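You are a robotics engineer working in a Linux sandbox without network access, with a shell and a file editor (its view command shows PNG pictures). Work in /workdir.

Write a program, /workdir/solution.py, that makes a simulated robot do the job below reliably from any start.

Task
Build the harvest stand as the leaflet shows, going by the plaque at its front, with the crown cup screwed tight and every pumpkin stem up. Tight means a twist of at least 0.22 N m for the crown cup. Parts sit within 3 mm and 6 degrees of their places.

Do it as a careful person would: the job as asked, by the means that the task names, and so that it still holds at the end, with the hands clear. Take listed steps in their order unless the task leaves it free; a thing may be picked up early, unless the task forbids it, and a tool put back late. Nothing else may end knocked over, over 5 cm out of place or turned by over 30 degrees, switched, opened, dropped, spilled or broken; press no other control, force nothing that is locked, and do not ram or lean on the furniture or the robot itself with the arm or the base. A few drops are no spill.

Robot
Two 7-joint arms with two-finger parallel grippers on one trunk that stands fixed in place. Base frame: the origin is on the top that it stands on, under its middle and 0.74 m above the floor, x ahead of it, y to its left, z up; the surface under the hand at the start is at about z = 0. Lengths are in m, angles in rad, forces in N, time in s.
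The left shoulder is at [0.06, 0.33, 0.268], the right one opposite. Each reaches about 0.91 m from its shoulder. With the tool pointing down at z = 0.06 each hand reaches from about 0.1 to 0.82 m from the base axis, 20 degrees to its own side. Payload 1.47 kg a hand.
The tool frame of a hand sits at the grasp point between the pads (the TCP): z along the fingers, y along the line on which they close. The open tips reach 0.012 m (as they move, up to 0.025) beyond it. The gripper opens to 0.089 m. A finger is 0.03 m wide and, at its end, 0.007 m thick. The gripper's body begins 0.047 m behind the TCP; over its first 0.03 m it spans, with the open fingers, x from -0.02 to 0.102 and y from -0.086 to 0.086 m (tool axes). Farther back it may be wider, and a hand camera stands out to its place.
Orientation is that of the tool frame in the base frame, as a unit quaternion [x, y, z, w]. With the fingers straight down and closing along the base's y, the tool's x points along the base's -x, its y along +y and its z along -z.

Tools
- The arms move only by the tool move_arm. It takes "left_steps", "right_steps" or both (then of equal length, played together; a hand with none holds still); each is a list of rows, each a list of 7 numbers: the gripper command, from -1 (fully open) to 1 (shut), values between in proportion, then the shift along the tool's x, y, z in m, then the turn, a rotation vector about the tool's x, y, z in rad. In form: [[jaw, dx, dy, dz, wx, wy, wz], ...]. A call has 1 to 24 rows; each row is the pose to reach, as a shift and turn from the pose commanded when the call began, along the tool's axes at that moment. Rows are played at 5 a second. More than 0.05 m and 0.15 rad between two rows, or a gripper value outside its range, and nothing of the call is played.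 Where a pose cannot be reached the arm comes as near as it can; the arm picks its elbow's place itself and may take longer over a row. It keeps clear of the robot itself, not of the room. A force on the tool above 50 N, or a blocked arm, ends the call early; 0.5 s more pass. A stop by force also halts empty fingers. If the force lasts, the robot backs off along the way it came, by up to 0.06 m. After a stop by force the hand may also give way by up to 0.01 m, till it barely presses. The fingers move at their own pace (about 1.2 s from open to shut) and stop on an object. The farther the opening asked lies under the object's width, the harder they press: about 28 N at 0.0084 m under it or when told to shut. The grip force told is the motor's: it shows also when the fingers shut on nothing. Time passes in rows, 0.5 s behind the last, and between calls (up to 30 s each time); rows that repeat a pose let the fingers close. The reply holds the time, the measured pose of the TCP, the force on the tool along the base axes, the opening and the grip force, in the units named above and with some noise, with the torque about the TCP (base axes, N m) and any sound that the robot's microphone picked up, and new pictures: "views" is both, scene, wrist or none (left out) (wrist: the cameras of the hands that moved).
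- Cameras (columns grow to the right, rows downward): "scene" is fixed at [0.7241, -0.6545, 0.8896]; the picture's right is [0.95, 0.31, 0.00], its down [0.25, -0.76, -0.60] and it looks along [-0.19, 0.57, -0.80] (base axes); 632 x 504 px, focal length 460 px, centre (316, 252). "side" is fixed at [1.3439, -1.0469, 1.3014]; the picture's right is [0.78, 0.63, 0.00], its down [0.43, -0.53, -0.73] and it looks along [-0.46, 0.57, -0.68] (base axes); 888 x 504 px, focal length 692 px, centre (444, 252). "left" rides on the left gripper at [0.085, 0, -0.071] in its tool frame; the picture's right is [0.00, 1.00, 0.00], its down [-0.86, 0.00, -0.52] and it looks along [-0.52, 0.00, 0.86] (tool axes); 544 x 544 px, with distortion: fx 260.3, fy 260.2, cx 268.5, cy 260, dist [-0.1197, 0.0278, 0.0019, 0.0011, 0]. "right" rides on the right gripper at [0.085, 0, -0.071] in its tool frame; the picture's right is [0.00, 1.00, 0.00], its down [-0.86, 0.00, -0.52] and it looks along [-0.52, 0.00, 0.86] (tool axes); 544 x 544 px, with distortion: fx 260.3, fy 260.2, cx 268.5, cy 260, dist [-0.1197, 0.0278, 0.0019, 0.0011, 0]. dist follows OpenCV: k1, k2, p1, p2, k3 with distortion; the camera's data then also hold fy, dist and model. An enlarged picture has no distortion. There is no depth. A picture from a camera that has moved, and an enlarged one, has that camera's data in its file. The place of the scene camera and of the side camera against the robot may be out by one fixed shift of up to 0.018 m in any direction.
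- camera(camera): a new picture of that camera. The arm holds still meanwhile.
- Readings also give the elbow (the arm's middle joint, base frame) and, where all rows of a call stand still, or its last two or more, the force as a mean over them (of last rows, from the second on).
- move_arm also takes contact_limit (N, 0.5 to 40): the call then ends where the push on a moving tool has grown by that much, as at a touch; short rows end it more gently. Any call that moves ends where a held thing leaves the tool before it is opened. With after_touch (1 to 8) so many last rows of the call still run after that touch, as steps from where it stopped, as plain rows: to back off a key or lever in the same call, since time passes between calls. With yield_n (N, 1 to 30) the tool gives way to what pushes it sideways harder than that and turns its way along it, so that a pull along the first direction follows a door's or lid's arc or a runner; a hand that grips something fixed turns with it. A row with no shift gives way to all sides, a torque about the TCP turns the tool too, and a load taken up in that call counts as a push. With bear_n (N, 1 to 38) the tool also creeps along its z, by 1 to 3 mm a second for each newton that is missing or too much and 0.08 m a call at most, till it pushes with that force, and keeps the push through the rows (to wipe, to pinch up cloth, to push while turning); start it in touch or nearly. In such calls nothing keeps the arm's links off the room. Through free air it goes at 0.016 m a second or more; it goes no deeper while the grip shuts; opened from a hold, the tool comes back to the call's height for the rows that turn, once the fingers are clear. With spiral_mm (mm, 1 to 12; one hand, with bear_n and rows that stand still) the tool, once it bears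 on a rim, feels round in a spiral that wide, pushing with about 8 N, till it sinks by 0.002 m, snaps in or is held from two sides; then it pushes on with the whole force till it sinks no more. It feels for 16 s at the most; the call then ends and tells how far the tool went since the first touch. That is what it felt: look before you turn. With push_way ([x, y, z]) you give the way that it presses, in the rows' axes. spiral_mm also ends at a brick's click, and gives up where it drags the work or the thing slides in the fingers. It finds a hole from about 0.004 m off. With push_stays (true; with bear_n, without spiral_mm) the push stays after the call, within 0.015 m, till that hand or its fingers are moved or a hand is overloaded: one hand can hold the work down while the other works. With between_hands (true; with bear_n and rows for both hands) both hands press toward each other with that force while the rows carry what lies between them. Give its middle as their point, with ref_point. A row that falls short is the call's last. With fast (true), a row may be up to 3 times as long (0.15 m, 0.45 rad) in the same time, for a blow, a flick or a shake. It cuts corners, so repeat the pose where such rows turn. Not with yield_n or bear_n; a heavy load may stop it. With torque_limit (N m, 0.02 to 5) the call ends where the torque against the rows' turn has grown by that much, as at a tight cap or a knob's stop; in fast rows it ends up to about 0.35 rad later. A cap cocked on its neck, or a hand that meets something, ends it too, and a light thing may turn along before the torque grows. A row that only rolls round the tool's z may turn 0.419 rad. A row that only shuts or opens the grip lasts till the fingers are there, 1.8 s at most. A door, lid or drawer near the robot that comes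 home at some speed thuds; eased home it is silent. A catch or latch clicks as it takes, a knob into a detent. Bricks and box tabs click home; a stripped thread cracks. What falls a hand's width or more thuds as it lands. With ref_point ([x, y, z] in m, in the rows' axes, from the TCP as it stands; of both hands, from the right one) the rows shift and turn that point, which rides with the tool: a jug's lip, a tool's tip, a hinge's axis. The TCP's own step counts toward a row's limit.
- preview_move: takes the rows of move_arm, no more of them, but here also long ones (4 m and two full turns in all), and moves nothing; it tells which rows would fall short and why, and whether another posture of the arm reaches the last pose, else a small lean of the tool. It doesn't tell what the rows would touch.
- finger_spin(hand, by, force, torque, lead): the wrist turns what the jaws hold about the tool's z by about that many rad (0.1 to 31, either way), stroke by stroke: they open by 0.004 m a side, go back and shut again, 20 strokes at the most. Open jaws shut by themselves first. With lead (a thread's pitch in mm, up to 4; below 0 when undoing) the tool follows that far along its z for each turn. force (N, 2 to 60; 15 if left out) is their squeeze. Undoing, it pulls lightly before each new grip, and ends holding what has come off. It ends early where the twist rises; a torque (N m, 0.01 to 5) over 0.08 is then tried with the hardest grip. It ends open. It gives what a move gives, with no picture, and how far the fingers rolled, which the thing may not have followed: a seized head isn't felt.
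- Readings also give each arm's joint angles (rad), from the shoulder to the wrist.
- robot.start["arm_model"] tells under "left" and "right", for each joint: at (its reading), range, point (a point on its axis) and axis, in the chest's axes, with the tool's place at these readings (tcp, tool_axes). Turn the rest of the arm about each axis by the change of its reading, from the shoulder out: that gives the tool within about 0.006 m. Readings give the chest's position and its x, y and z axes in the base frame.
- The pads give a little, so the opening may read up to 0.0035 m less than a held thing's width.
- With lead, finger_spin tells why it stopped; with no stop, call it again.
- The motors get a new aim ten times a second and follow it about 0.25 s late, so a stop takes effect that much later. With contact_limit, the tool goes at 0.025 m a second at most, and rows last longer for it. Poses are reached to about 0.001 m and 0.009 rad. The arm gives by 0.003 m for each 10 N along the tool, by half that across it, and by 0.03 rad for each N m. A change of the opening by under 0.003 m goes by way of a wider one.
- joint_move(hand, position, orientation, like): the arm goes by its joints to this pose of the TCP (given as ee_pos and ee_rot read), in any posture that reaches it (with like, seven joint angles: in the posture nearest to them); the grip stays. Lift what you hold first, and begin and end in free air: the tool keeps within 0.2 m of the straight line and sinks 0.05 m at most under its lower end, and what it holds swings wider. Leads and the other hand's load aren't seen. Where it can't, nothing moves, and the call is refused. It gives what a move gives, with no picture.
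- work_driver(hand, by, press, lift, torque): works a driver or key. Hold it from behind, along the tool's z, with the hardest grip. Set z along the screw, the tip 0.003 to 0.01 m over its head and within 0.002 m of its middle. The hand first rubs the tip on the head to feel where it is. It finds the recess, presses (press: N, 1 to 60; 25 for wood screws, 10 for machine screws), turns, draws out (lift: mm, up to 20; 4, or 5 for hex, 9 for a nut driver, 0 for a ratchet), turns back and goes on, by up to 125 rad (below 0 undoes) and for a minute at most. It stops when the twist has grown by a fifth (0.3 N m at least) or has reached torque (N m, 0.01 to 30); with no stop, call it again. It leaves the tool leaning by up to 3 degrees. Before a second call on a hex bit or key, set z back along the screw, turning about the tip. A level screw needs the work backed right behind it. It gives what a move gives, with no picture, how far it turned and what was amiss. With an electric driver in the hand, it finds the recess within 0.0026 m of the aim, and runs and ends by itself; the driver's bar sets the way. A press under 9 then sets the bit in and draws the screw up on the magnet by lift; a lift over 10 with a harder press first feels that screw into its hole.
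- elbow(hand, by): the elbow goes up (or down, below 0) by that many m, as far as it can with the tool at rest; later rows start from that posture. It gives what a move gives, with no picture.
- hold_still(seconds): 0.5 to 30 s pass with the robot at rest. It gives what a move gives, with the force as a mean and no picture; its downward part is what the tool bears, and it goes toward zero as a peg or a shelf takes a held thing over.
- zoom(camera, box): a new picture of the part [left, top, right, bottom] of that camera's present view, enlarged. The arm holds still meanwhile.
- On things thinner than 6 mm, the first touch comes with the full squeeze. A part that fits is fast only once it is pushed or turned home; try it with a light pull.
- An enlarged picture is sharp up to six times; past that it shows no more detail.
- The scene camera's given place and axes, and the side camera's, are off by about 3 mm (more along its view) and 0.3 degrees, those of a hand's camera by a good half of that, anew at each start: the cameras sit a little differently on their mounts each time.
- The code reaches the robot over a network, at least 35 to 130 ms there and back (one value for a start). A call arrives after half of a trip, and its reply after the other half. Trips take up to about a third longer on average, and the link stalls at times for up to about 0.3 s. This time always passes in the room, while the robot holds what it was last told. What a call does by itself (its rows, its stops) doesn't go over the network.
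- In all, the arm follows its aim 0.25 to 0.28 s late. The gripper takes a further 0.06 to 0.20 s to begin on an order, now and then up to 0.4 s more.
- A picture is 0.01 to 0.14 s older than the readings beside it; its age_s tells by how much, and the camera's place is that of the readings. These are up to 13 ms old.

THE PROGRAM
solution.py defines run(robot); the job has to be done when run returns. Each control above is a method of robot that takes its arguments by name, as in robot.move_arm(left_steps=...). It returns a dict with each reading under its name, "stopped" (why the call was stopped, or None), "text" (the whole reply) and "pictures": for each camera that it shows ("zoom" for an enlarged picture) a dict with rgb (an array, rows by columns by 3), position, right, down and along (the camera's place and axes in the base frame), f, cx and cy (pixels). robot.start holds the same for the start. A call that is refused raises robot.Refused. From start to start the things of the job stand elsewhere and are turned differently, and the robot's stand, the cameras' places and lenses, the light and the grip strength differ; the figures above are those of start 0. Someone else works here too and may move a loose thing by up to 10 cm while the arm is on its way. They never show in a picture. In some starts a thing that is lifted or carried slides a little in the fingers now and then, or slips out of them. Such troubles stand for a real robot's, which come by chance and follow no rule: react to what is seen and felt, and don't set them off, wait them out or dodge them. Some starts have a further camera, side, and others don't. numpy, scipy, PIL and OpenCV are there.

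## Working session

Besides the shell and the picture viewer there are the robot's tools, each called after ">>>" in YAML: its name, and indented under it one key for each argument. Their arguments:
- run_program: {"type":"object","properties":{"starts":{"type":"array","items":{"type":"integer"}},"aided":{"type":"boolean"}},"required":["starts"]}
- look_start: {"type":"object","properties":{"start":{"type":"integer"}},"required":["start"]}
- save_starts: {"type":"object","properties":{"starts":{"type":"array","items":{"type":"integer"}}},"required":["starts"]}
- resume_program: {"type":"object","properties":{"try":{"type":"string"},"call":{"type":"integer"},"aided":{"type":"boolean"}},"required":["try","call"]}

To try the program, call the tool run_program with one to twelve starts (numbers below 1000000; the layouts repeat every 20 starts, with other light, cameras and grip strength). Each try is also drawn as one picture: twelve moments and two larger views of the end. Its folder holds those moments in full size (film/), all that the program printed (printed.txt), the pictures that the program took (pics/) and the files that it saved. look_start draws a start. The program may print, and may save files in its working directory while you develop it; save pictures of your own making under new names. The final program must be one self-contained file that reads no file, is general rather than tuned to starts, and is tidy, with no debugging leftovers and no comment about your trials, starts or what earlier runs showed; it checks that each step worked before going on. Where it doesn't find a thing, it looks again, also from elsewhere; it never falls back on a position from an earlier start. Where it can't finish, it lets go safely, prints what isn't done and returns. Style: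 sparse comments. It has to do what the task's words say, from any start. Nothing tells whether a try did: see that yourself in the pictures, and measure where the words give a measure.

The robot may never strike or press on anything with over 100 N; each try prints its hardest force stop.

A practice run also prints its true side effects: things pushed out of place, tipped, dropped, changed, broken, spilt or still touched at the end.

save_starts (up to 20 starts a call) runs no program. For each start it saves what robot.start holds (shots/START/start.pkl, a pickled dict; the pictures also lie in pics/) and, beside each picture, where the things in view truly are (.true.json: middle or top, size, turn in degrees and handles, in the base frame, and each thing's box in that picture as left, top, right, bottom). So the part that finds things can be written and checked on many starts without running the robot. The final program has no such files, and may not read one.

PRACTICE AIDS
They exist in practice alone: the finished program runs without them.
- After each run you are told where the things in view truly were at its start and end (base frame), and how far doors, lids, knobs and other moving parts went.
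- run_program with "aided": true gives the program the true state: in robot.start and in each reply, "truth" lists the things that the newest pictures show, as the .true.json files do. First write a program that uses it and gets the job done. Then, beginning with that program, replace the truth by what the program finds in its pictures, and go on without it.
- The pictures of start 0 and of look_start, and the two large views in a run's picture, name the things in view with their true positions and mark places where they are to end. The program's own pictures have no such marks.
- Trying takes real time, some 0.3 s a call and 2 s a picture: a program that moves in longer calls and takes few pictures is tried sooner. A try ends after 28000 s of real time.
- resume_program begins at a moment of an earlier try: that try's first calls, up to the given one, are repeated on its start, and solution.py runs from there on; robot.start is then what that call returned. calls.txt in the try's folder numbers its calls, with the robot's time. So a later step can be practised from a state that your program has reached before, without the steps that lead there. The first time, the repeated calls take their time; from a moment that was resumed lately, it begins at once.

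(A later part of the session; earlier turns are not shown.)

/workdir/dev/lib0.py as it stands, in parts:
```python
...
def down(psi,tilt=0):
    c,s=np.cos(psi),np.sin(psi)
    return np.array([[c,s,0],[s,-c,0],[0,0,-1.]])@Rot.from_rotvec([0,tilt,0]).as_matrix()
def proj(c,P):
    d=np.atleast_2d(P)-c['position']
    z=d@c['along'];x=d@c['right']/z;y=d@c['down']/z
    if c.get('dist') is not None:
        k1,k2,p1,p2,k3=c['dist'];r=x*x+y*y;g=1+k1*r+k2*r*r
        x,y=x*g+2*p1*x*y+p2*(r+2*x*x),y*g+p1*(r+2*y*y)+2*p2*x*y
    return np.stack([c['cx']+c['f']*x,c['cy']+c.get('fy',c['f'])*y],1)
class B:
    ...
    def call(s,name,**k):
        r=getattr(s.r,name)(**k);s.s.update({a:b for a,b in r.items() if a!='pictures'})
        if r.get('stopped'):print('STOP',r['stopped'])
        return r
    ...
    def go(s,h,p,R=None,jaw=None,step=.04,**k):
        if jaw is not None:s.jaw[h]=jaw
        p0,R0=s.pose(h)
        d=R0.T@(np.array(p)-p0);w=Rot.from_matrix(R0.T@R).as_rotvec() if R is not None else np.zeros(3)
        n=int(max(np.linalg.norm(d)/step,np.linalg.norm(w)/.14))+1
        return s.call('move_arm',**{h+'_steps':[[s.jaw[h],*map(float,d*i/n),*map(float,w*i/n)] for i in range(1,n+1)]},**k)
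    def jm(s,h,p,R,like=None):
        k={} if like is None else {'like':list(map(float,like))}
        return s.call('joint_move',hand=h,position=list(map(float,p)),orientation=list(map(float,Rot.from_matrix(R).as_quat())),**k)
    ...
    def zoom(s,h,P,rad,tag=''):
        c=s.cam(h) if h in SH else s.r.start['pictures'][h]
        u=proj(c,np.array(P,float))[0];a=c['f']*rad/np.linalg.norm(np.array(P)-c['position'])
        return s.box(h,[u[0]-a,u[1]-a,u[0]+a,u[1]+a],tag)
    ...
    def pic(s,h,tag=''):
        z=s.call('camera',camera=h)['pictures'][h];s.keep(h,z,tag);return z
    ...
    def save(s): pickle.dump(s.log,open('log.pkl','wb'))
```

>>> run_program:
  starts: [19]

```text
start 19: the program ran to its end; ended at 8 s after 16 calls; force stops 0; side effects: none; picture: runs/003_start19/film.png
truly, at the start (base frame, m): stand base middle [0.477, -0.05, 0.103], turned 92.0 degrees; thumb pot middle [0.585, -0.441, 0.031], turned 89.0 degrees; thyme plug middle [0.496, -0.439, 0.049], turned 89.0 degrees; baby pumpkin middle [0.395, -0.439, 0.029], turned 89.0 degrees; thumb pot middle [0.586, -0.346, 0.031], turned 89.0 degrees; thyme plug middle [0.497, -0.344, 0.049], turned 89.0 degrees; baby pumpkin middle [0.396, -0.344, 0.029], turned 129.0 degrees; thumb pot middle [0.587, -0.251, 0.031], turned 89.0 degrees; thyme plug middle [0.497, -0.249, 0.049], turned 89.0 degrees; baby pumpkin middle [0.397, -0.249, 0.029], turned 169.0 degrees; long spacer middle [0.348, 0.369, 0.056], turned 89.0 degrees; short spacer middle [0.418, 0.367, 0.033], turned 89.0 degrees; round deck middle [0.402, 0.227, 0.02], turned 89.0 degrees; candle cup middle [0.518, 0.139, 0.019], turned 89.0 degrees; beeswax candle middle [0.521, 0.287, 0.031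], turned 89.0 degrees; candle cup middle [0.519, 0.214, 0.019], turned 89.0 degrees
truly, at the end (base frame, m): stand base middle [0.477, -0.05, 0.103], turned 92.0 degrees; thumb pot middle [0.585, -0.441, 0.031], turned 89.0 degrees; thyme plug middle [0.496, -0.439, 0.049], turned 89.0 degrees; baby pumpkin middle [0.395, -0.439, 0.029], turned 89.0 degrees; thumb pot middle [0.586, -0.346, 0.031], turned 89.0 degrees; thyme plug middle [0.497, -0.344, 0.049], turned 89.0 degrees; baby pumpkin middle [0.396, -0.344, 0.029], turned 129.0 degrees; thumb pot middle [0.587, -0.251, 0.031], turned 89.0 degrees; thyme plug middle [0.497, -0.249, 0.049], turned 89.0 degrees; baby pumpkin middle [0.397, -0.249, 0.029], turned 169.0 degrees; long spacer middle [0.348, 0.369, 0.056], turned 89.0 degrees; short spacer middle [0.418, 0.367, 0.033], turned 89.0 degrees; round deck middle [0.402, 0.227, 0.02], turned 89.0 degrees; candle cup middle [0.518, 0.139, 0.019], turned 89.0 degrees; beeswax candle middle [0.521, 0.287, 0.031], turned 89.0 degrees; candle cup middle [0.519, 0.214, 0.019], turned 89.0 degrees
time_s: 3.5
left_ee_pos: [0.45, 0.3997, 0.3296]
left_ee_rot: [0.995, 0.101, 0.0, 0.002]
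left_ft_force: [-1.1, -0.2, 0.3]
left_ft_torque: [0.01, 0.0, 0.0]
left_finger_gap: 0.0888
left_finger_force: 0.1
left_joint angles: [-0.991, -0.375, 0.67, 2.032, 0.237, 1.415, -0.19]
left_elbow: [0.0505, 0.2551, 0.5587]
right_ee_pos: [0.3784, -0.1011, 0.333]
right_ee_rot: [0.0, 1.0, 0.0, 0.0]
right_ft_force: [0.1, -0.5, 0.1]
right_ft_torque: [0.0, -0.01, 0.01]
right_finger_gap: 0.0885
right_finger_force: 0.0
right_joint angles: [0.857, -0.3, -0.197, 2.04, -0.059, 1.396, -2.463]
right_elbow: [0.0415, -0.3637, 0.565]
chest position: [0.0001, 0.0001, 0.2681]
chest axes: [[1.0, 0.0, 0.0], [0.0, 1.0, 0.0], [0.0, 0.0, 1.0]]
time_s: 7.6
left_ee_pos: [0.4498, 0.3998, 0.3297]
left_ee_rot: [0.995, 0.1, 0.0, 0.002]
left_ft_force: [0.5, -0.5, 0.0]
left_ft_torque: [0.0, -0.01, -0.04]
left_finger_gap: 0.0888
left_finger_force: 0.0
left_joint angles: [-0.988, -0.377, 0.668, 2.033, 0.236, 1.414, -0.192]
left_elbow: [0.0505, 0.2551, 0.5587]
right_ee_pos: [0.4199, -0.0199, 0.3001]
right_ee_rot: [0.989, -0.001, -0.15, -0.001]
right_ft_force: [0.8, -0.9, 0.2]
right_ft_torque: [0.0, 0.0, -0.01]
right_finger_gap: 0.0885
right_finger_force: 0.2
right_joint angles: [0.841, 0.195, -0.251, 1.578, 0.216, 1.625, 0.574]
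right_elbow: [0.142, -0.2588, 0.5455]
chest position: [0.0001, 0.0001, 0.2681]
chest axes: [[1.0, 0.0, 0.0], [0.0, 1.0, 0.0], [0.0, 0.0, 1.0]]
{'position': array([ 0.5216, -0.021 ,  0.3428]), 'right': array([-9.0e-04, -1.0e+00, -3.2e-03]), 'down': array([-0.6656, -0.0018,  0.7462]), 'along': array([-0.7463,  0.0028, -0.6656]), 'f': 228.1, 'cx': 270.1, 'cy': 263.2, 'age_s': 0.118, 'tag': '', 'hand': 'right', 'tcp': array([ 0.4199, -0.0199,  0.3001]), 'R': array([[ 0.95502602, -0.00227658, -0.29651327],
       [-0.00167696, -0.999996  ,  0.00227658],
       [-0.29651727, -0.00167696, -0.95502602]])} 0.88 times; it has an f, cx and cy of its own
{'position': array([ 0.5218, -0.0211,  0.3427]), 'right': array([-1.0e-04, -1.0e+00, -3.6e-03]), 'down': array([-0.6657, -0.0027,  0.7462]), 'along': array([-0.7463,  0.0024, -0.6657]), 'f': 1117.4, 'cx': -398.4, 'cy': 16.1, 'age_s': 0.115, 'tag': '', 'hand': 'right', 'tcp': array([ 0.4199, -0.0199,  0.3001]), 'R': array([[ 0.95502602, -0.00227658, -0.29651327],
       [-0.00167696, -0.999996  ,  0.00227658],
       [-0.29651727, -0.00167696, -0.95502602]])} 4.29 times; it has an f, cx and cy of its own
```

```bash
cd /workdir; ls runs/003_start19; cat > dev/mont.py <<'E'
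import sys,pickle,cv2,numpy as np
def mont(ims,cols,out,size=None,labels=None):
    o=[]
    for i,a in enumerate(ims):
        a=np.ascontiguousarray(a[:,:,::-1]) if a.ndim==3 else cv2.cvtColor(a,cv2.COLOR_GRAY2BGR)
        if size:
            k=size/max(a.shape[:2]);a=cv2.resize(a,None,fx=k,fy=k,interpolation=cv2.INTER_AREA if k<1 else cv2.INTER_CUBIC)
        cv2.putText(a,str(labels[i] if labels else i),(4,16),0,.5,(0,255,0),1)
        o.append(a)
    H=max(a.shape[0] for a in o);W=max(a.shape[1] for a in o)
    o=[cv2.copyMakeBorder(a,0,H-a.shape[0],0,W-a.shape[1],0) for a in o]
    while len(o)%cols:o.append(o[0]*0)
    cv2.imwrite(out,np.vstack([np.hstack(o[i:i+cols]) for i in range(0,len(o),cols)]))
if __name__=='__main__':
    L=pickle.load(open(sys.argv[1]+'/log.pkl','rb'))
    idx=list(eval(sys.argv[2]))
    mont([L[i]['rgb'] for i in idx],int(sys.argv[3]),'dev/z.jpg',int(sys.argv[4]) if len(sys.argv)>4 else None,[f"{i} {L[i]['tag']}" for i in idx])
E
python3 dev/mont.py runs/003_start19 "list(range(2,14))+[0,1]" 4 480
```

```text
calls.txt
film
film.png
log.pkl
pics
printed.txt
solution.py
```

View /workdir/dev/z.jpg

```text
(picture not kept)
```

```bash
cd /workdir; cat dev/lib0.py - > solution.py <<'E'
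def view(b,h,C,psi,tilt):
    R=down(psi,tilt);p=np.array(C)-R@[.085,0,-.071]
    try: b.jm(h,p,R)
    except Exception as e: print('ref',e);return False
    return True
def run(robot):
    b=B(robot)
    L=dict(lsp=[.35,.365,.056],ssp=[.42,.365,.033],deck=[.407,.225,.02],cup=[.525,.14,.019],candle=[.525,.36,.031],op=[.593,.14,.028],op2=[.593,.21,.028],op3=[.593,.28,.028],crown=[.593,.365,.02])
    Rr=dict(pot=[.587,-.462,.031],plug=[.498,-.461,.049],wp=[.397,-.461,.029])
    view(b,'left',[.56,.3,.36],0,.3)
    b.pic('left')
    for k,v in L.items(): b.zoom('left',v,.1 if k=='deck' else .06,k)
    view(b,'left',[.39,.36,.3],0,0)
    for k in ['lsp','ssp','deck']: b.zoom('left',L[k],.1 if k=='deck' else .05,k)
    view(b,'left',[.5,.62,.3],np.pi/2,-.3)
    view(b,'left',[.5,.62,.075],np.pi/2,-.75)
    b.pic('left')
    for k in ['lsp','ssp','deck','candle','crown']: b.zoom('left',L[k],.1 if k=='deck' else .06,k)
    view(b,'left',[.5,.62,.3],np.pi/2,-.3)
    view(b,'right',[.54,-.46,.3],0,0)
    b.pic('right')
    for k,v in Rr.items(): b.zoom('right',v,.05,k)
    view(b,'right',[.5,-.72,.3],-np.pi/2,-.3)
    view(b,'right',[.5,-.72,.075],-np.pi/2,-.75)
    b.pic('right')
    for k,v in Rr.items(): b.zoom('right',v,.055,k)
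    view(b,'right',[.5,-.72,.3],-np.pi/2,-.3)
    view(b,'right',[.68,-.3,.3],-1.,-.3)
    view(b,'right',[.74,-.1,.3],-1.1,-.5)
    view(b,'right',[.74,-.1,.09],-1.1,-.75)
    b.pic('right')
    for k in ['cup','op','op2','op3','crown','deck']: b.zoom('right',L[k],.1 if k=='deck' else .05,k)
    b.zoom('right',[.56,0,.02],.08,'base')
    b.save()
E
```

```text
(no output)
```

>>> run_program:
  starts: [11]
  aided: true

```text
start 11: the program ran to its end; ended at 25 s after 47 calls; force stops 0; side effects: none; picture: runs/004_start11/film.png
truly, at the start (base frame, m): stand base middle [0.506, -0.048, 0.103], turned 89.0 degrees; thumb pot middle [0.587, -0.462, 0.031], turned 90.0 degrees; thyme plug middle [0.498, -0.461, 0.049], turned 90.0 degrees; baby pumpkin middle [0.397, -0.461, 0.029], turned 90.0 degrees; thumb pot middle [0.588, -0.367, 0.031], turned 90.0 degrees; thyme plug middle [0.498, -0.366, 0.049], turned 90.0 degrees; baby pumpkin middle [0.398, -0.366, 0.029], turned 130.0 degrees; thumb pot middle [0.588, -0.272, 0.031], turned 90.0 degrees; thyme plug middle [0.499, -0.271, 0.049], turned 90.0 degrees; baby pumpkin middle [0.398, -0.27, 0.029], turned 170.0 degrees; long spacer middle [0.35, 0.365, 0.056], turned 90.0 degrees; short spacer middle [0.42, 0.365, 0.033], turned 90.0 degrees; round deck middle [0.407, 0.225, 0.02], turned 90.0 degrees; candle cup middle [0.525, 0.14, 0.019], turned 90.0 degrees; beeswax candle middle [0.525, 0.288, 0.031], turned 90.0 degrees; candle cup middle [0.525, 0.215, 0.019], turned 90.0 degrees
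truly, at the end (base frame, m): stand base middle [0.506, -0.048, 0.103], turned 89.0 degrees; thumb pot middle [0.587, -0.462, 0.031], turned 90.0 degrees; thyme plug middle [0.498, -0.461, 0.049], turned 90.0 degrees; baby pumpkin middle [0.397, -0.461, 0.029], turned 90.0 degrees; thumb pot middle [0.588, -0.367, 0.031], turned 90.0 degrees; thyme plug middle [0.498, -0.366, 0.049], turned 90.0 degrees; baby pumpkin middle [0.398, -0.366, 0.029], turned 130.0 degrees; thumb pot middle [0.588, -0.272, 0.031], turned 90.0 degrees; thyme plug middle [0.499, -0.271, 0.049], turned 90.0 degrees; baby pumpkin middle [0.398, -0.27, 0.029], turned 170.0 degrees; long spacer middle [0.35, 0.365, 0.056], turned 90.0 degrees; short spacer middle [0.42, 0.365, 0.033], turned 90.0 degrees; round deck middle [0.407, 0.225, 0.02], turned 90.0 degrees; candle cup middle [0.525, 0.14, 0.019], turned 90.0 degrees; beeswax candle middle [0.525, 0.288, 0.031], turned 90.0 degrees; candle cup middle [0.525, 0.215, 0.019], turned 90.0 degrees
ref it found no way there; nothing moved
ref it found no way there; nothing moved
```

```bash
cd /workdir; python3 dev/mont.py runs/004_start11 "[4,5,6,7,9,11,12,13,15,16,18,19,21,22,23,25,26,27,29,30]" 5 400
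```

```text
(no output)
```

View /workdir/dev/z.jpg

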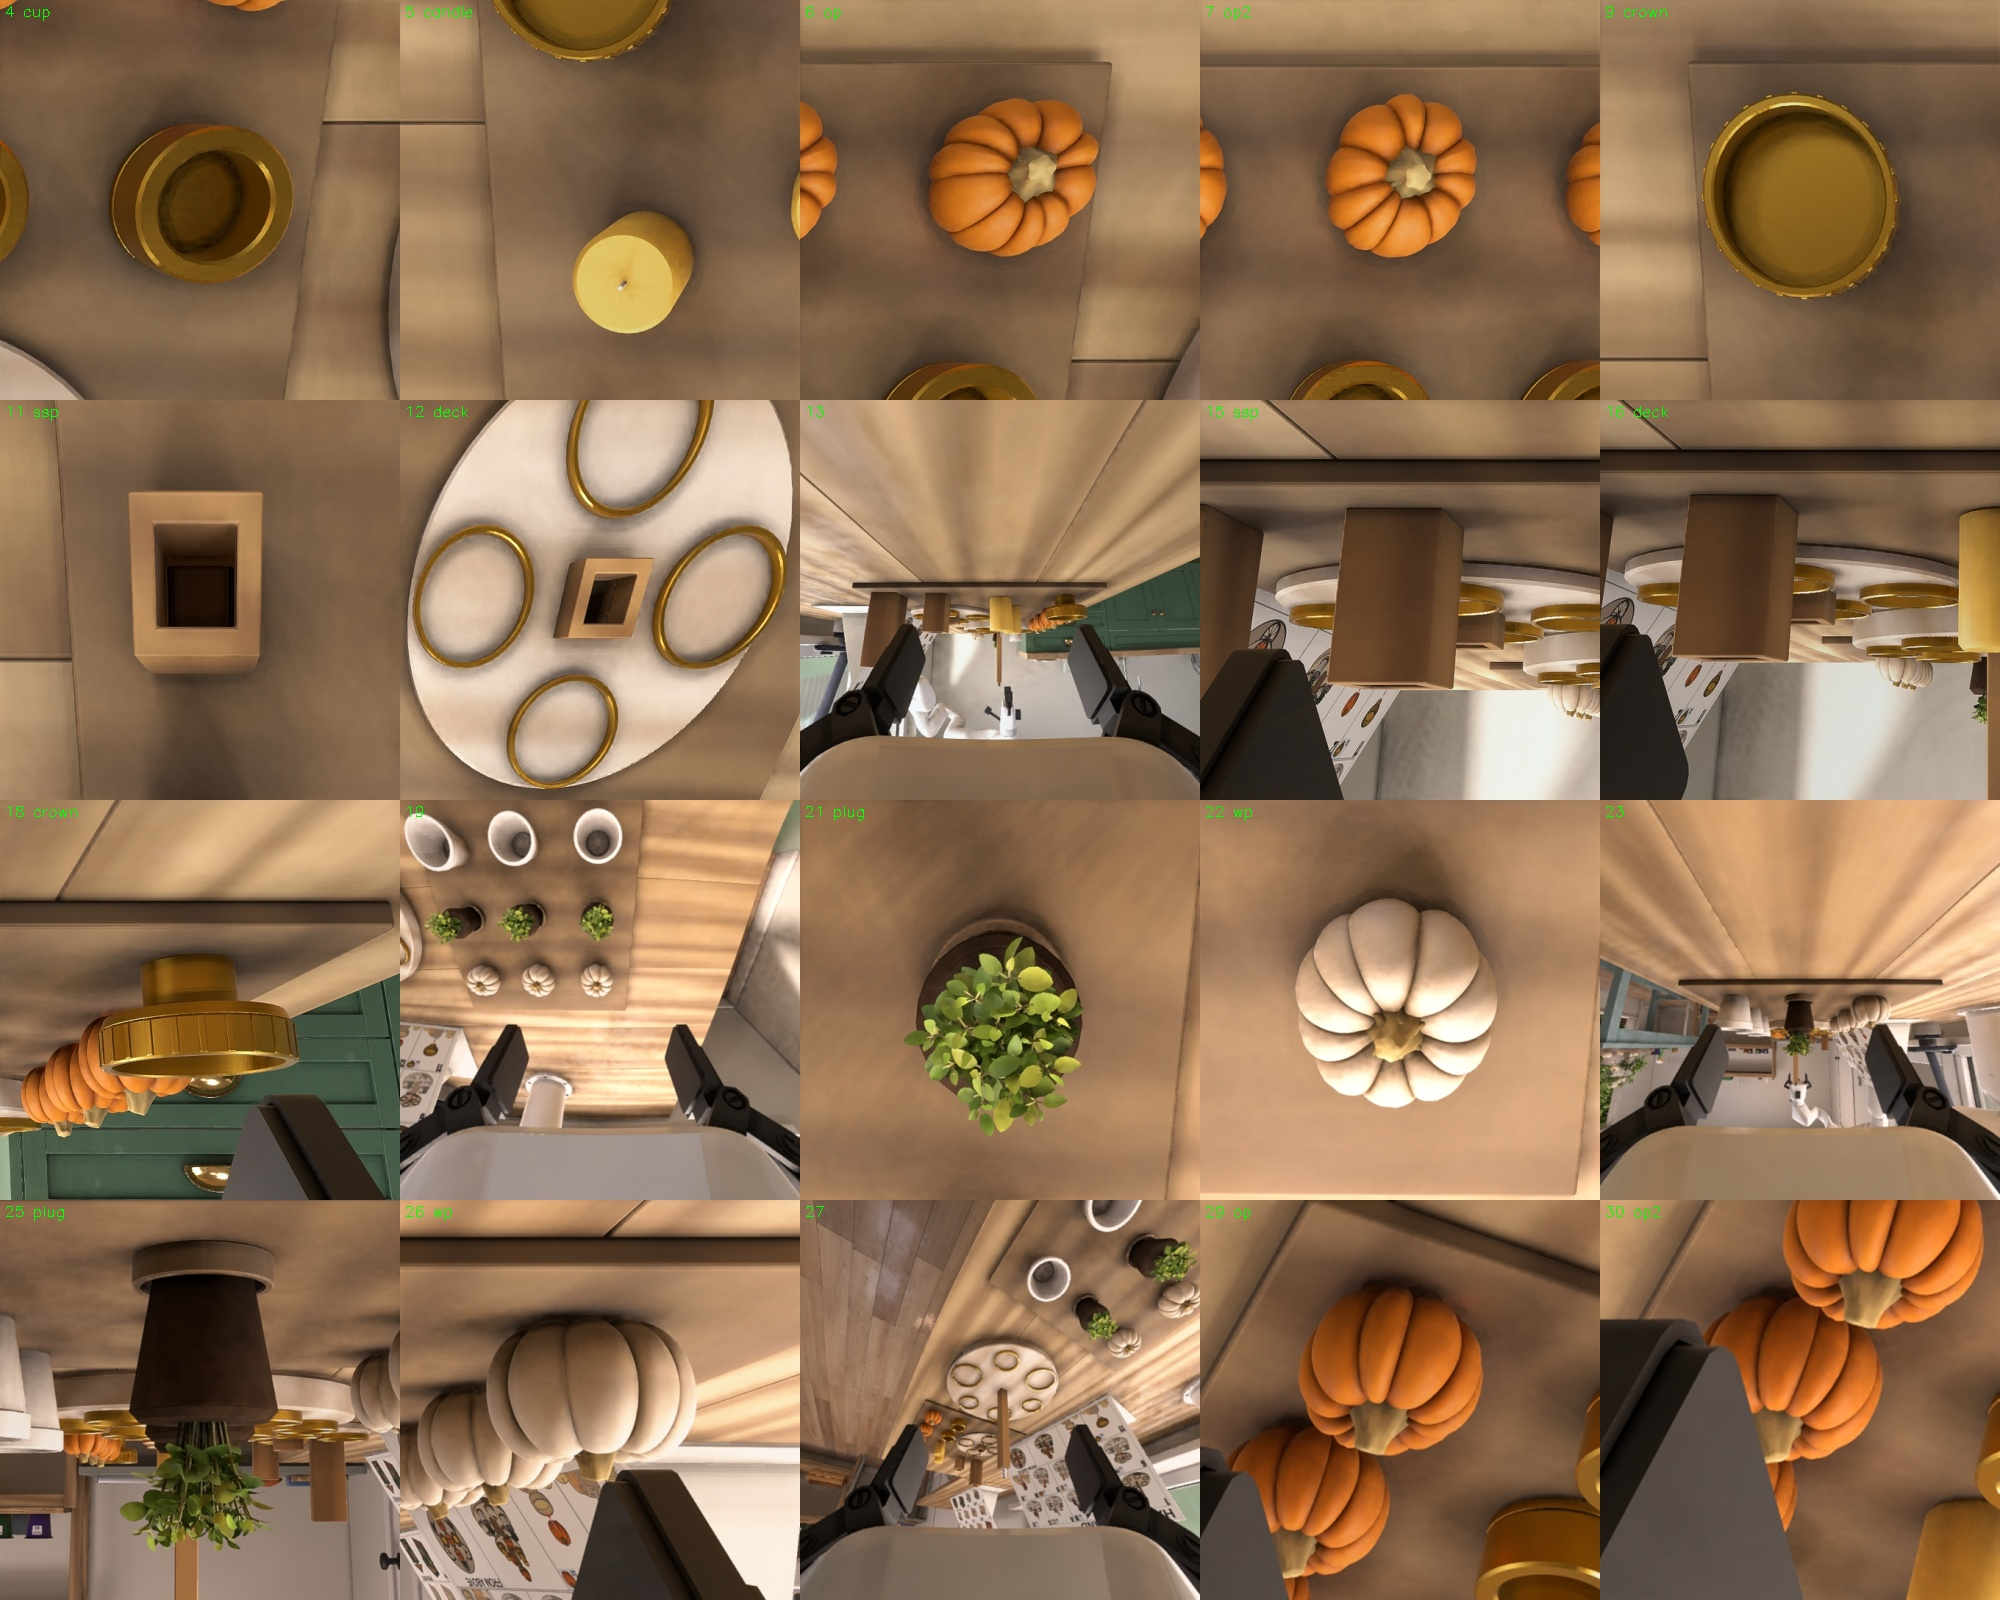

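```bash
cd /workdir; cat > dev/rect.py <<'E'
import sys;sys.path.insert(0,'dev')
from lib0 import *
from mont import mont
def plane(c,O,ex,ey,half,res):
    n=int(2*half/res);a=(np.arange(n)+.5)*res-half
    X,Y=np.meshgrid(a,a)
    P=np.array(O)+X.reshape(-1,1)*np.array(ex)+Y.reshape(-1,1)*np.array(ey)
    u=proj(c,P).astype(np.float32).reshape(n,n,2)
    return cv2.remap(c['rgb'],u[...,0],u[...,1],cv2.INTER_LINEAR)
def grid(im,half,res,y0=0,flip=1,step=.01,gain=1):
    im=np.clip(im*gain,0,255).astype(np.uint8) if gain!=1 else im
    o=im.copy();n=im.shape[0]
    for k in range(-int(half/step),int(half/step)+1):
        q=int(round((k*step+half)/res-.5))
        cv2.line(o,(q,0),(q,n),(0,255,255),1);cv2.line(o,(0,q),(n,q),(0,255,255),1)
    o=cv2.addWeighted(o,.35,im,.65,0)
    for k in range(-int(half/step),int(half/step)+1):
        q=int(round((k*step+half)/res-.5))
        cv2.putText(o,'%d'%round(k*step*1000),(q-8,n-4),0,.35,(0,255,0),1)
        cv2.putText(o,'%d'%round((y0+flip*k*step)*1000),(2,q+3),0,.35,(0,255,0),1)
    return o
def side(c,P,half=.05,res=.0002,gain=1):
    d=np.array(P)-c['position'];d[2]=0;d/=np.linalg.norm(d)
    return grid(plane(c,P,[d[1],-d[0],0],[0,0,-1],half,res),half,res,P[2],-1,gain=gain)
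def top(c,P,half=.05,res=.0002,step=.01):
    return grid(plane(c,P,[0,1,0],[1,0,0],half,res),half,res,step=step)
if __name__=='__main__':
    L=pickle.load(open('runs/004_start11/log.pkl','rb'))
    print([(i,l['tag']) for i,l in enumerate(L)]); print(L[29]['position'],L[25]['position'])
    ims=[side(L[24],[.587,-.462,.04]),side(L[25],[.498,-.461,.05],gain=1.6),side(L[26],[.397,-.461,.04]),side(L[18],[.593,.365,.04]),
     side(L[17],[.525,.36,.04]),top(L[9],[.593,.365,.036]),top(L[4],[.525,.14,.03]),top(L[20],[.587,-.462,.054]),
     top(L[11],[.42,.365,.058],.025,.0001,.005),top(L[10],[.35,.365,.103],.025,.0001,.005),top(L[12],[.407,.225,.032],.025,.0001,.005),top(L[3],[.407,.225,.02],.1,.0004)]
    mont(ims,4,'dev/z.jpg')
E
python3 dev/rect.py
```

```text
[(0, ''), (1, 'lsp'), (2, 'ssp'), (3, 'deck'), (4, 'cup'), (5, 'candle'), (6, 'op'), (7, 'op2'), (8, 'op3'), (9, 'crown'), (10, 'lsp'), (11, 'ssp'), (12, 'deck'), (13, ''), (14, 'lsp'), (15, 'ssp'), (16, 'deck'), (17, 'candle'), (18, 'crown'), (19, ''), (20, 'pot'), (21, 'plug'), (22, 'wp'), (23, ''), (24, 'pot'), (25, 'plug'), (26, 'wp'), (27, ''), (28, 'cup'), (29, 'op'), (30, 'op2'), (31, 'op3'), (32, 'crown'), (33, 'deck'), (34, 'base')]
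[ 0.6794 -0.3005  0.2995] [ 0.4996 -0.7207  0.0751]
```

View /workdir/dev/z.jpg

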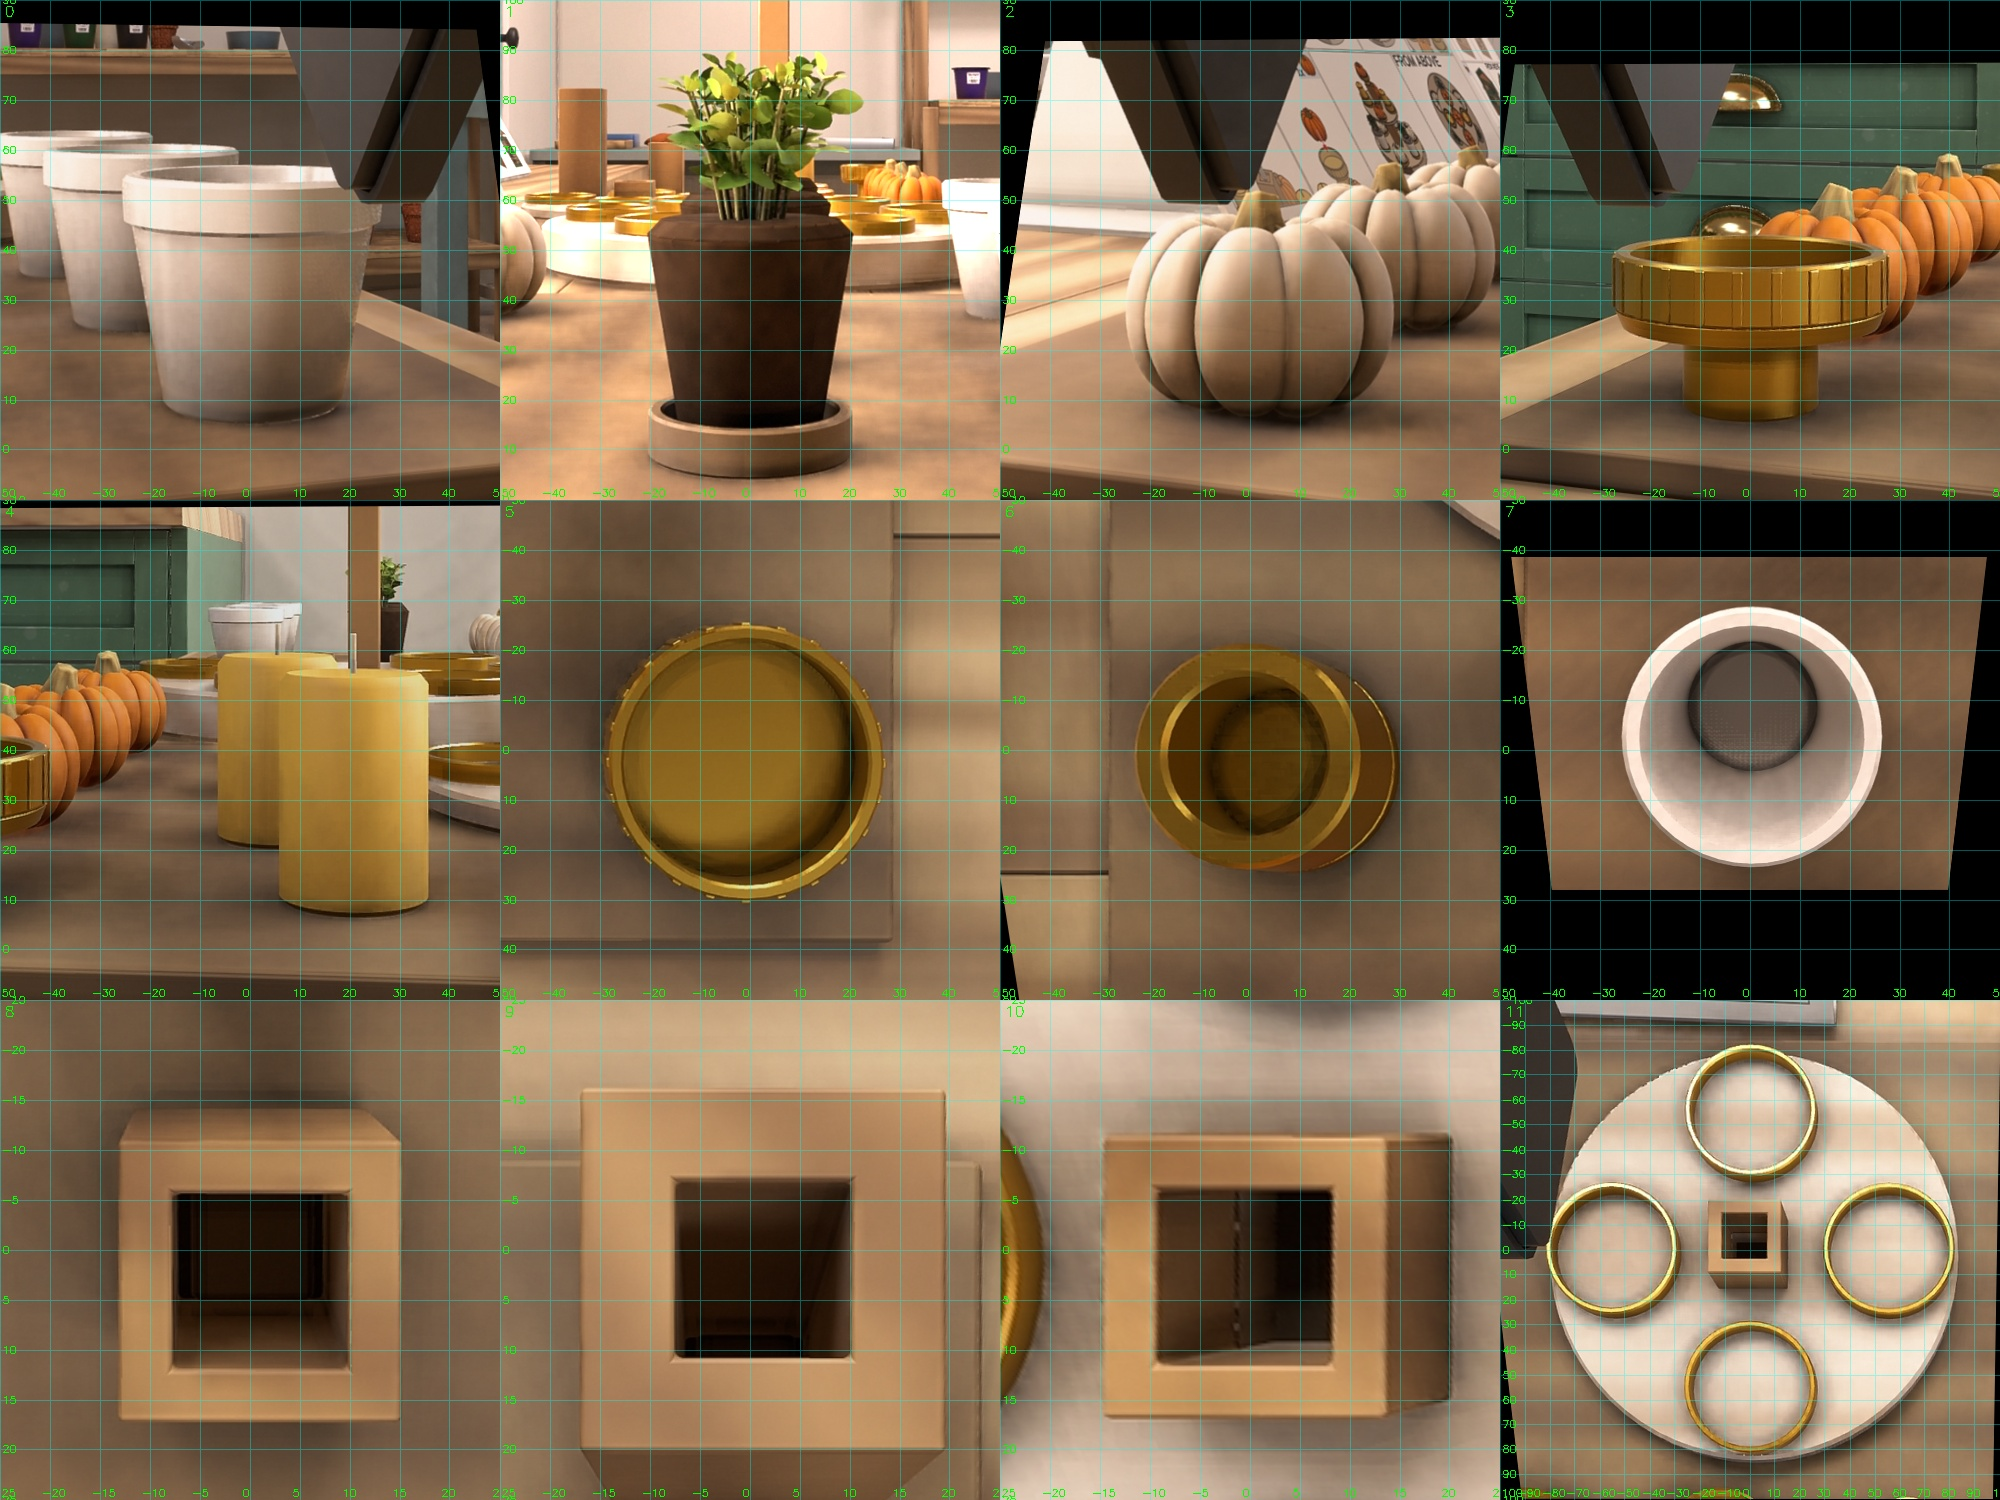

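```bash
cd /workdir; cat dev/lib0.py - > solution.py <<'E'
import time
def view(b,h,C,psi,tilt):
    R=down(psi,tilt);p=np.array(C)-R@[.085,0,-.071]
    try: b.jm(h,p,R)
    except Exception as e: print('ref',e);return False
    print(b.s[h+'_joint angles'])
    return True
def run(robot):
    b=B(robot)
    B0=np.array([.506,-.048,0])
    b.jm('left',[.45,.4,.36],down(np.pi/2))
    t=time.time()
    for psi,off in ((2.6,.05),(1.3,.1),(0,.13),(-1.4,.0)):
        view(b,'right',B0+[off*np.cos(psi),off*np.sin(psi),.36],psi,0)
        b.pic('right');b.zoom('right',B0+[0,0,.025],.14,'base');b.zoom('right',B0+[0,0,.195],.03,'post')
    print(time.time()-t)
    b.jm('right',[.5,-.12,.3],down(0))
    view(b,'left',[.5,.25,.42],np.pi/2,-1.2)
    for psi in (0,np.pi/2):
      b.jm('right',[.5,-.12,.3],down(psi))
      for jaw in (-1,-.4,.3):
        b.go('right',[.5,-.12,.3],jaw=jaw)
        r=b.call('hold_still',seconds=1)
        print(jaw,b.s['right_finger_gap'],b.s['right_ee_pos'],b.s['time_s'])
        b.zoom('left',[.5,-.12,.39],.13,'grip');b.zoom('left',[.5,-.12,.32],.07,'grip')
    print(r.keys())
    b.save()
E
```

```text
(no output)
```

>>> run_program:
  starts: [11]
  aided: true

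```text
start 11: the program ran to its end; ended at 41 s after 45 calls; force stops 0; side effects: none; picture: runs/005_start11/film.png
truly, at the start (base frame, m): stand base middle [0.506, -0.048, 0.103], turned 89.0 degrees; thumb pot middle [0.587, -0.462, 0.031], turned 90.0 degrees; thyme plug middle [0.498, -0.461, 0.049], turned 90.0 degrees; baby pumpkin middle [0.397, -0.461, 0.029], turned 90.0 degrees; thumb pot middle [0.588, -0.367, 0.031], turned 90.0 degrees; thyme plug middle [0.498, -0.366, 0.049], turned 90.0 degrees; baby pumpkin middle [0.398, -0.366, 0.029], turned 130.0 degrees; thumb pot middle [0.588, -0.272, 0.031], turned 90.0 degrees; thyme plug middle [0.499, -0.271, 0.049], turned 90.0 degrees; baby pumpkin middle [0.398, -0.27, 0.029], turned 170.0 degrees; long spacer middle [0.35, 0.365, 0.056], turned 90.0 degrees; short spacer middle [0.42, 0.365, 0.033], turned 90.0 degrees; round deck middle [0.407, 0.225, 0.02], turned 90.0 degrees; candle cup middle [0.525, 0.14, 0.019], turned 90.0 degrees; beeswax candle middle [0.525, 0.288, 0.031], turned 90.0 degrees; candle cup middle [0.525, 0.215, 0.019], turned 90.0 degrees
truly, at the end (base frame, m): stand base middle [0.506, -0.048, 0.103], turned 89.0 degrees; thumb pot middle [0.587, -0.462, 0.031], turned 90.0 degrees; thyme plug middle [0.498, -0.461, 0.049], turned 90.0 degrees; baby pumpkin middle [0.397, -0.461, 0.029], turned 90.0 degrees; thumb pot middle [0.588, -0.367, 0.031], turned 90.0 degrees; thyme plug middle [0.498, -0.366, 0.049], turned 90.0 degrees; baby pumpkin middle [0.398, -0.366, 0.029], turned 130.0 degrees; thumb pot middle [0.588, -0.272, 0.031], turned 90.0 degrees; thyme plug middle [0.499, -0.271, 0.049], turned 90.0 degrees; baby pumpkin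 middle [0.398, -0.27, 0.029], turned 170.0 degrees; long spacer middle [0.35, 0.365, 0.056], turned 90.0 degrees; short spacer middle [0.42, 0.365, 0.033], turned 90.0 degrees; round deck middle [0.407, 0.225, 0.02], turned 90.0 degrees; candle cup middle [0.525, 0.14, 0.019], turned 90.0 degrees; beeswax candle middle [0.525, 0.288, 0.031], turned 90.0 degrees; candle cup middle [0.525, 0.215, 0.019], turned 90.0 degrees
[-0.449, 0.492, 1.234, 1.562, -0.469, 1.422, -1.78]
[0.442, 0.209, 0.159, 1.611, -0.03, 1.323, -0.698]
[0.92, 0.34, -0.494, 1.47, 0.161, 1.372, 0.421]
[1.173, 0.353, -0.585, 1.473, 0.194, 1.372, 1.977]
12.417705059051514
[-0.686, -0.131, 0.508, 1.866, 1.234, 1.684, 1.332]
-1 0.089 [0.4995, -0.1192, 0.3007] 21.9
-0.4 0.0622 [0.5003, -0.1201, 0.2994] 24.5
0.3 0.0307 [0.5003, -0.1199, 0.3004] 28.0
-1 0.0888 [0.4992, -0.1197, 0.2997] 34.0
-0.4 0.0621 [0.5006, -0.1204, 0.3009] 37.1
0.3 0.0307 [0.5005, -0.1203, 0.3] 40.4
dict_keys(['stopped', 'text', 'time_s', 'left_ee_pos', 'left_ee_rot', 'left_ft_force', 'left_mean force', 'left_ft_torque', 'left_finger_gap', 'left_finger_force', 'left_joint angles', 'left_elbow', 'right_ee_pos', 'right_ee_rot', 'right_ft_force', 'right_mean force', 'right_ft_torque', 'right_finger_gap', 'right_finger_force', 'right_joint angles', 'right_elbow', 'chest position', 'chest axes', 'truth', 'pictures'])
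```

```bash
cd /workdir; cat > dev/a.py <<'E'
from rect import *
import glob
L=pickle.load(open(sorted(glob.glob('runs/*start11'))[-1]+'/log.pkl','rb'))
P=np.array([.5,-.12,.3])
def sd(c,dz,half):
    return grid(plane(c,P+[0,0,dz],[1,0,0],[0,0,-1],half,half/330),half,half/330,dz,-1,gain=1.5,step=.02 if half>.1 else .01)
S=[pickle.load(open(f'shots/{i}/start.pkl','rb'))['pictures']['side']['rgb'][:,130:790] for i in (1,17)]
mont([sd(L[14],.08,.13),sd(L[15],.02,.06),sd(L[20],.08,.13),sd(L[19],.02,.09),sd(L[21],.02,.09),sd(L[23],.02,.09),top(L[10],[.506,-.048,.025],.132,.0004)]+S,3,'dev/z.jpg')
E
python3 dev/a.py
```

```text
(no output)
```

View /workdir/dev/z.jpg

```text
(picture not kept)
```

```bash
cd /workdir; cat > dev/b.py <<'E'
from rect import *
from scipy.optimize import least_squares
from scipy.ndimage import gaussian_filter1d
L=pickle.load(open('runs/005_start11/log.pkl','rb'))
def camfix(c,d):
    R=np.array([c['right'],c['down'],c['along']]).T
    R2=R@Rot.from_rotvec(d[3:6]).as_matrix()
    return dict(c,position=c['position']+R@d[:3],right=R2[:,0],down=R2[:,1],along=R2[:,2])
a=np.linspace(0,2*np.pi,48,endpoint=False);U=np.stack([np.cos(a),np.sin(a),0*a],1);T=np.stack([-np.sin(a),np.cos(a),0*a],1)
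names='x y yaw R1 R2 bo bi so si z0 z1 pw pz sr sz'.split()
def model(p,C,post):
    x,y,yaw,R1,R2,bo,bi,so,si,z0,z1,pw,pz,sr,sz=p[:15]
    P=[];TT=[]
    if post:
        P.append([x,y,sz]+sr*U);TT.append(T)
        for k in range(4):
            n=np.array([np.cos(yaw+k*np.pi/2),np.sin(yaw+k*np.pi/2),0]);t=np.cross([0,0,1],n)
            P.append([x,y,pz]+pw*n+np.linspace(-.006,.006,12)[:,None]*t);TT.append(np.tile(t,(12,1)))
    else:
      for k in range(6):
        an=yaw+k*np.pi/3;c=np.array([x,y,0])+(R2 if k%2 else R1)*np.array([np.cos(an),np.sin(an),0])
        for r,s in (((so,1),(si,-1)) if k%2 else ((bo,1),(bi,-1))):
            Q=c+r*U;Q[:,2]=np.where(((C-Q)*U).sum(1)*s>0,z0,z1);P.append(Q);TT.append(T*s)
    return np.vstack(P),np.vstack(TT)
p=np.array([.506,-.048,-.017,.086,.086,.0305,.0275,.0235,.0205,.02,.026,.008,.194,.0035,.206,0,0,0,0,0,0])
def meas(c,p,post,r):
    c=camfix(c,p[15:]);P,T=model(p,c['position'],post);u=proj(c,P);t=proj(c,P+1e-4*T)-u;t/=np.linalg.norm(t,axis=1)[:,None];n=t[:,::-1]*[1,-1]
    s=np.arange(-r,r+.1,.25);q=(u[:,None]+s[None,:,None]*n[:,None]).astype(np.float32)
    I=cv2.remap(c['rgb'].astype(np.float32),q[...,0],q[...,1],cv2.INTER_LINEAR)
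    if post:g=np.linalg.norm(gaussian_filter1d(I,3,axis=1,order=1),axis=2)/150
    else:
        g=gaussian_filter1d((I[...,1]-I[...,2])/(I[...,1]+10),3,axis=1,order=1)
    k=(g*np.exp(-.5*(s/r)**2)).argmax(1);ok=(k>0)&(k<len(s)-1)&(q.min((1,2))>0)&(q.max((1,2))<543)&(g.max(1)>.008)
    return u+s[k,None]*n,n,ok
for it,r in enumerate([12,10,6,4,3,3,3,3,3,3]):
    V=[(L[i],0,r) for i in(1,4,7,10)]+([(L[i],1,[25,12,6,4,3,3][it-4]) for i in (2,5,8,11)] if it>3 else [])
    M=[meas(c,p,po,r) for c,po,r in V]
    def res(q,sep=False):
        o=[(((proj(camfix(c,q[15:]),model(q,c['position'],po)[0])-m)*n).sum(1)[ok])*(.3 if po else 1) for (c,po,_),(m,n,ok) in zip(V,M)]
        return o if sep else np.concatenate(o+[(q-p)*(100 if it>1 else np.r_[[100]*3,[1e5]*12,[100]*3,[1e4]*3])])
    p=least_squares(res,p,loss='cauchy',f_scale=.5 if it>1 else 3,x_scale=.001).x
    print([round(float(np.median(abs(e))),2) for e in res(p,1)])
print(dict(zip(names,np.round(p*1000,2).tolist())),np.round(p[15:]*1000,2))
ims=[]
for c,po,_ in V:
    im=c['rgb'].copy()
    for u in proj(camfix(c,p[15:]),model(p,c['position'],po)[0]): cv2.circle(im,tuple(np.round(u*8).astype(int)),4,(0,0,255),-1,cv2.LINE_AA,3)
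    ims.append(im)
mont(ims[1:3]+ims[4:],3,'dev/z.jpg')
E
python3 dev/b.py
```

```text
[0.36, 0.5, 0.48, 0.33]
[0.3, 0.46, 0.38, 0.31]
[0.22, 0.3, 0.27, 0.25]
[0.25, 0.27, 0.25, 0.25]
[0.23, 0.28, 0.25, 0.24, 1.6, 1.4, 3.56, 1.26]
[0.24, 0.26, 0.25, 0.25, 1.19, 1.69, 2.12, 0.79]
[0.25, 0.26, 0.25, 0.25, 0.69, 0.89, 0.78, 0.33]
[0.25, 0.25, 0.25, 0.25, 0.4, 0.64, 0.54, 0.29]
[0.25, 0.25, 0.25, 0.25, 0.21, 0.42, 0.35, 0.27]
[0.25, 0.25, 0.25, 0.25, 0.19, 0.49, 0.3, 0.25]
{'x': 506.3, 'y': -48.97, 'yaw': -22.37, 'R1': 85.04, 'R2': 85.07, 'bo': 30.23, 'bi': 27.66, 'so': 23.24, 'si': 20.65, 'z0': 85.22, 'z1': 90.68, 'pw': 9.86, 'pz': 200.78, 'sr': 5.02, 'sz': 197.36} [  1.03  29.82 -53.27   1.08   0.71  -2.62]
```

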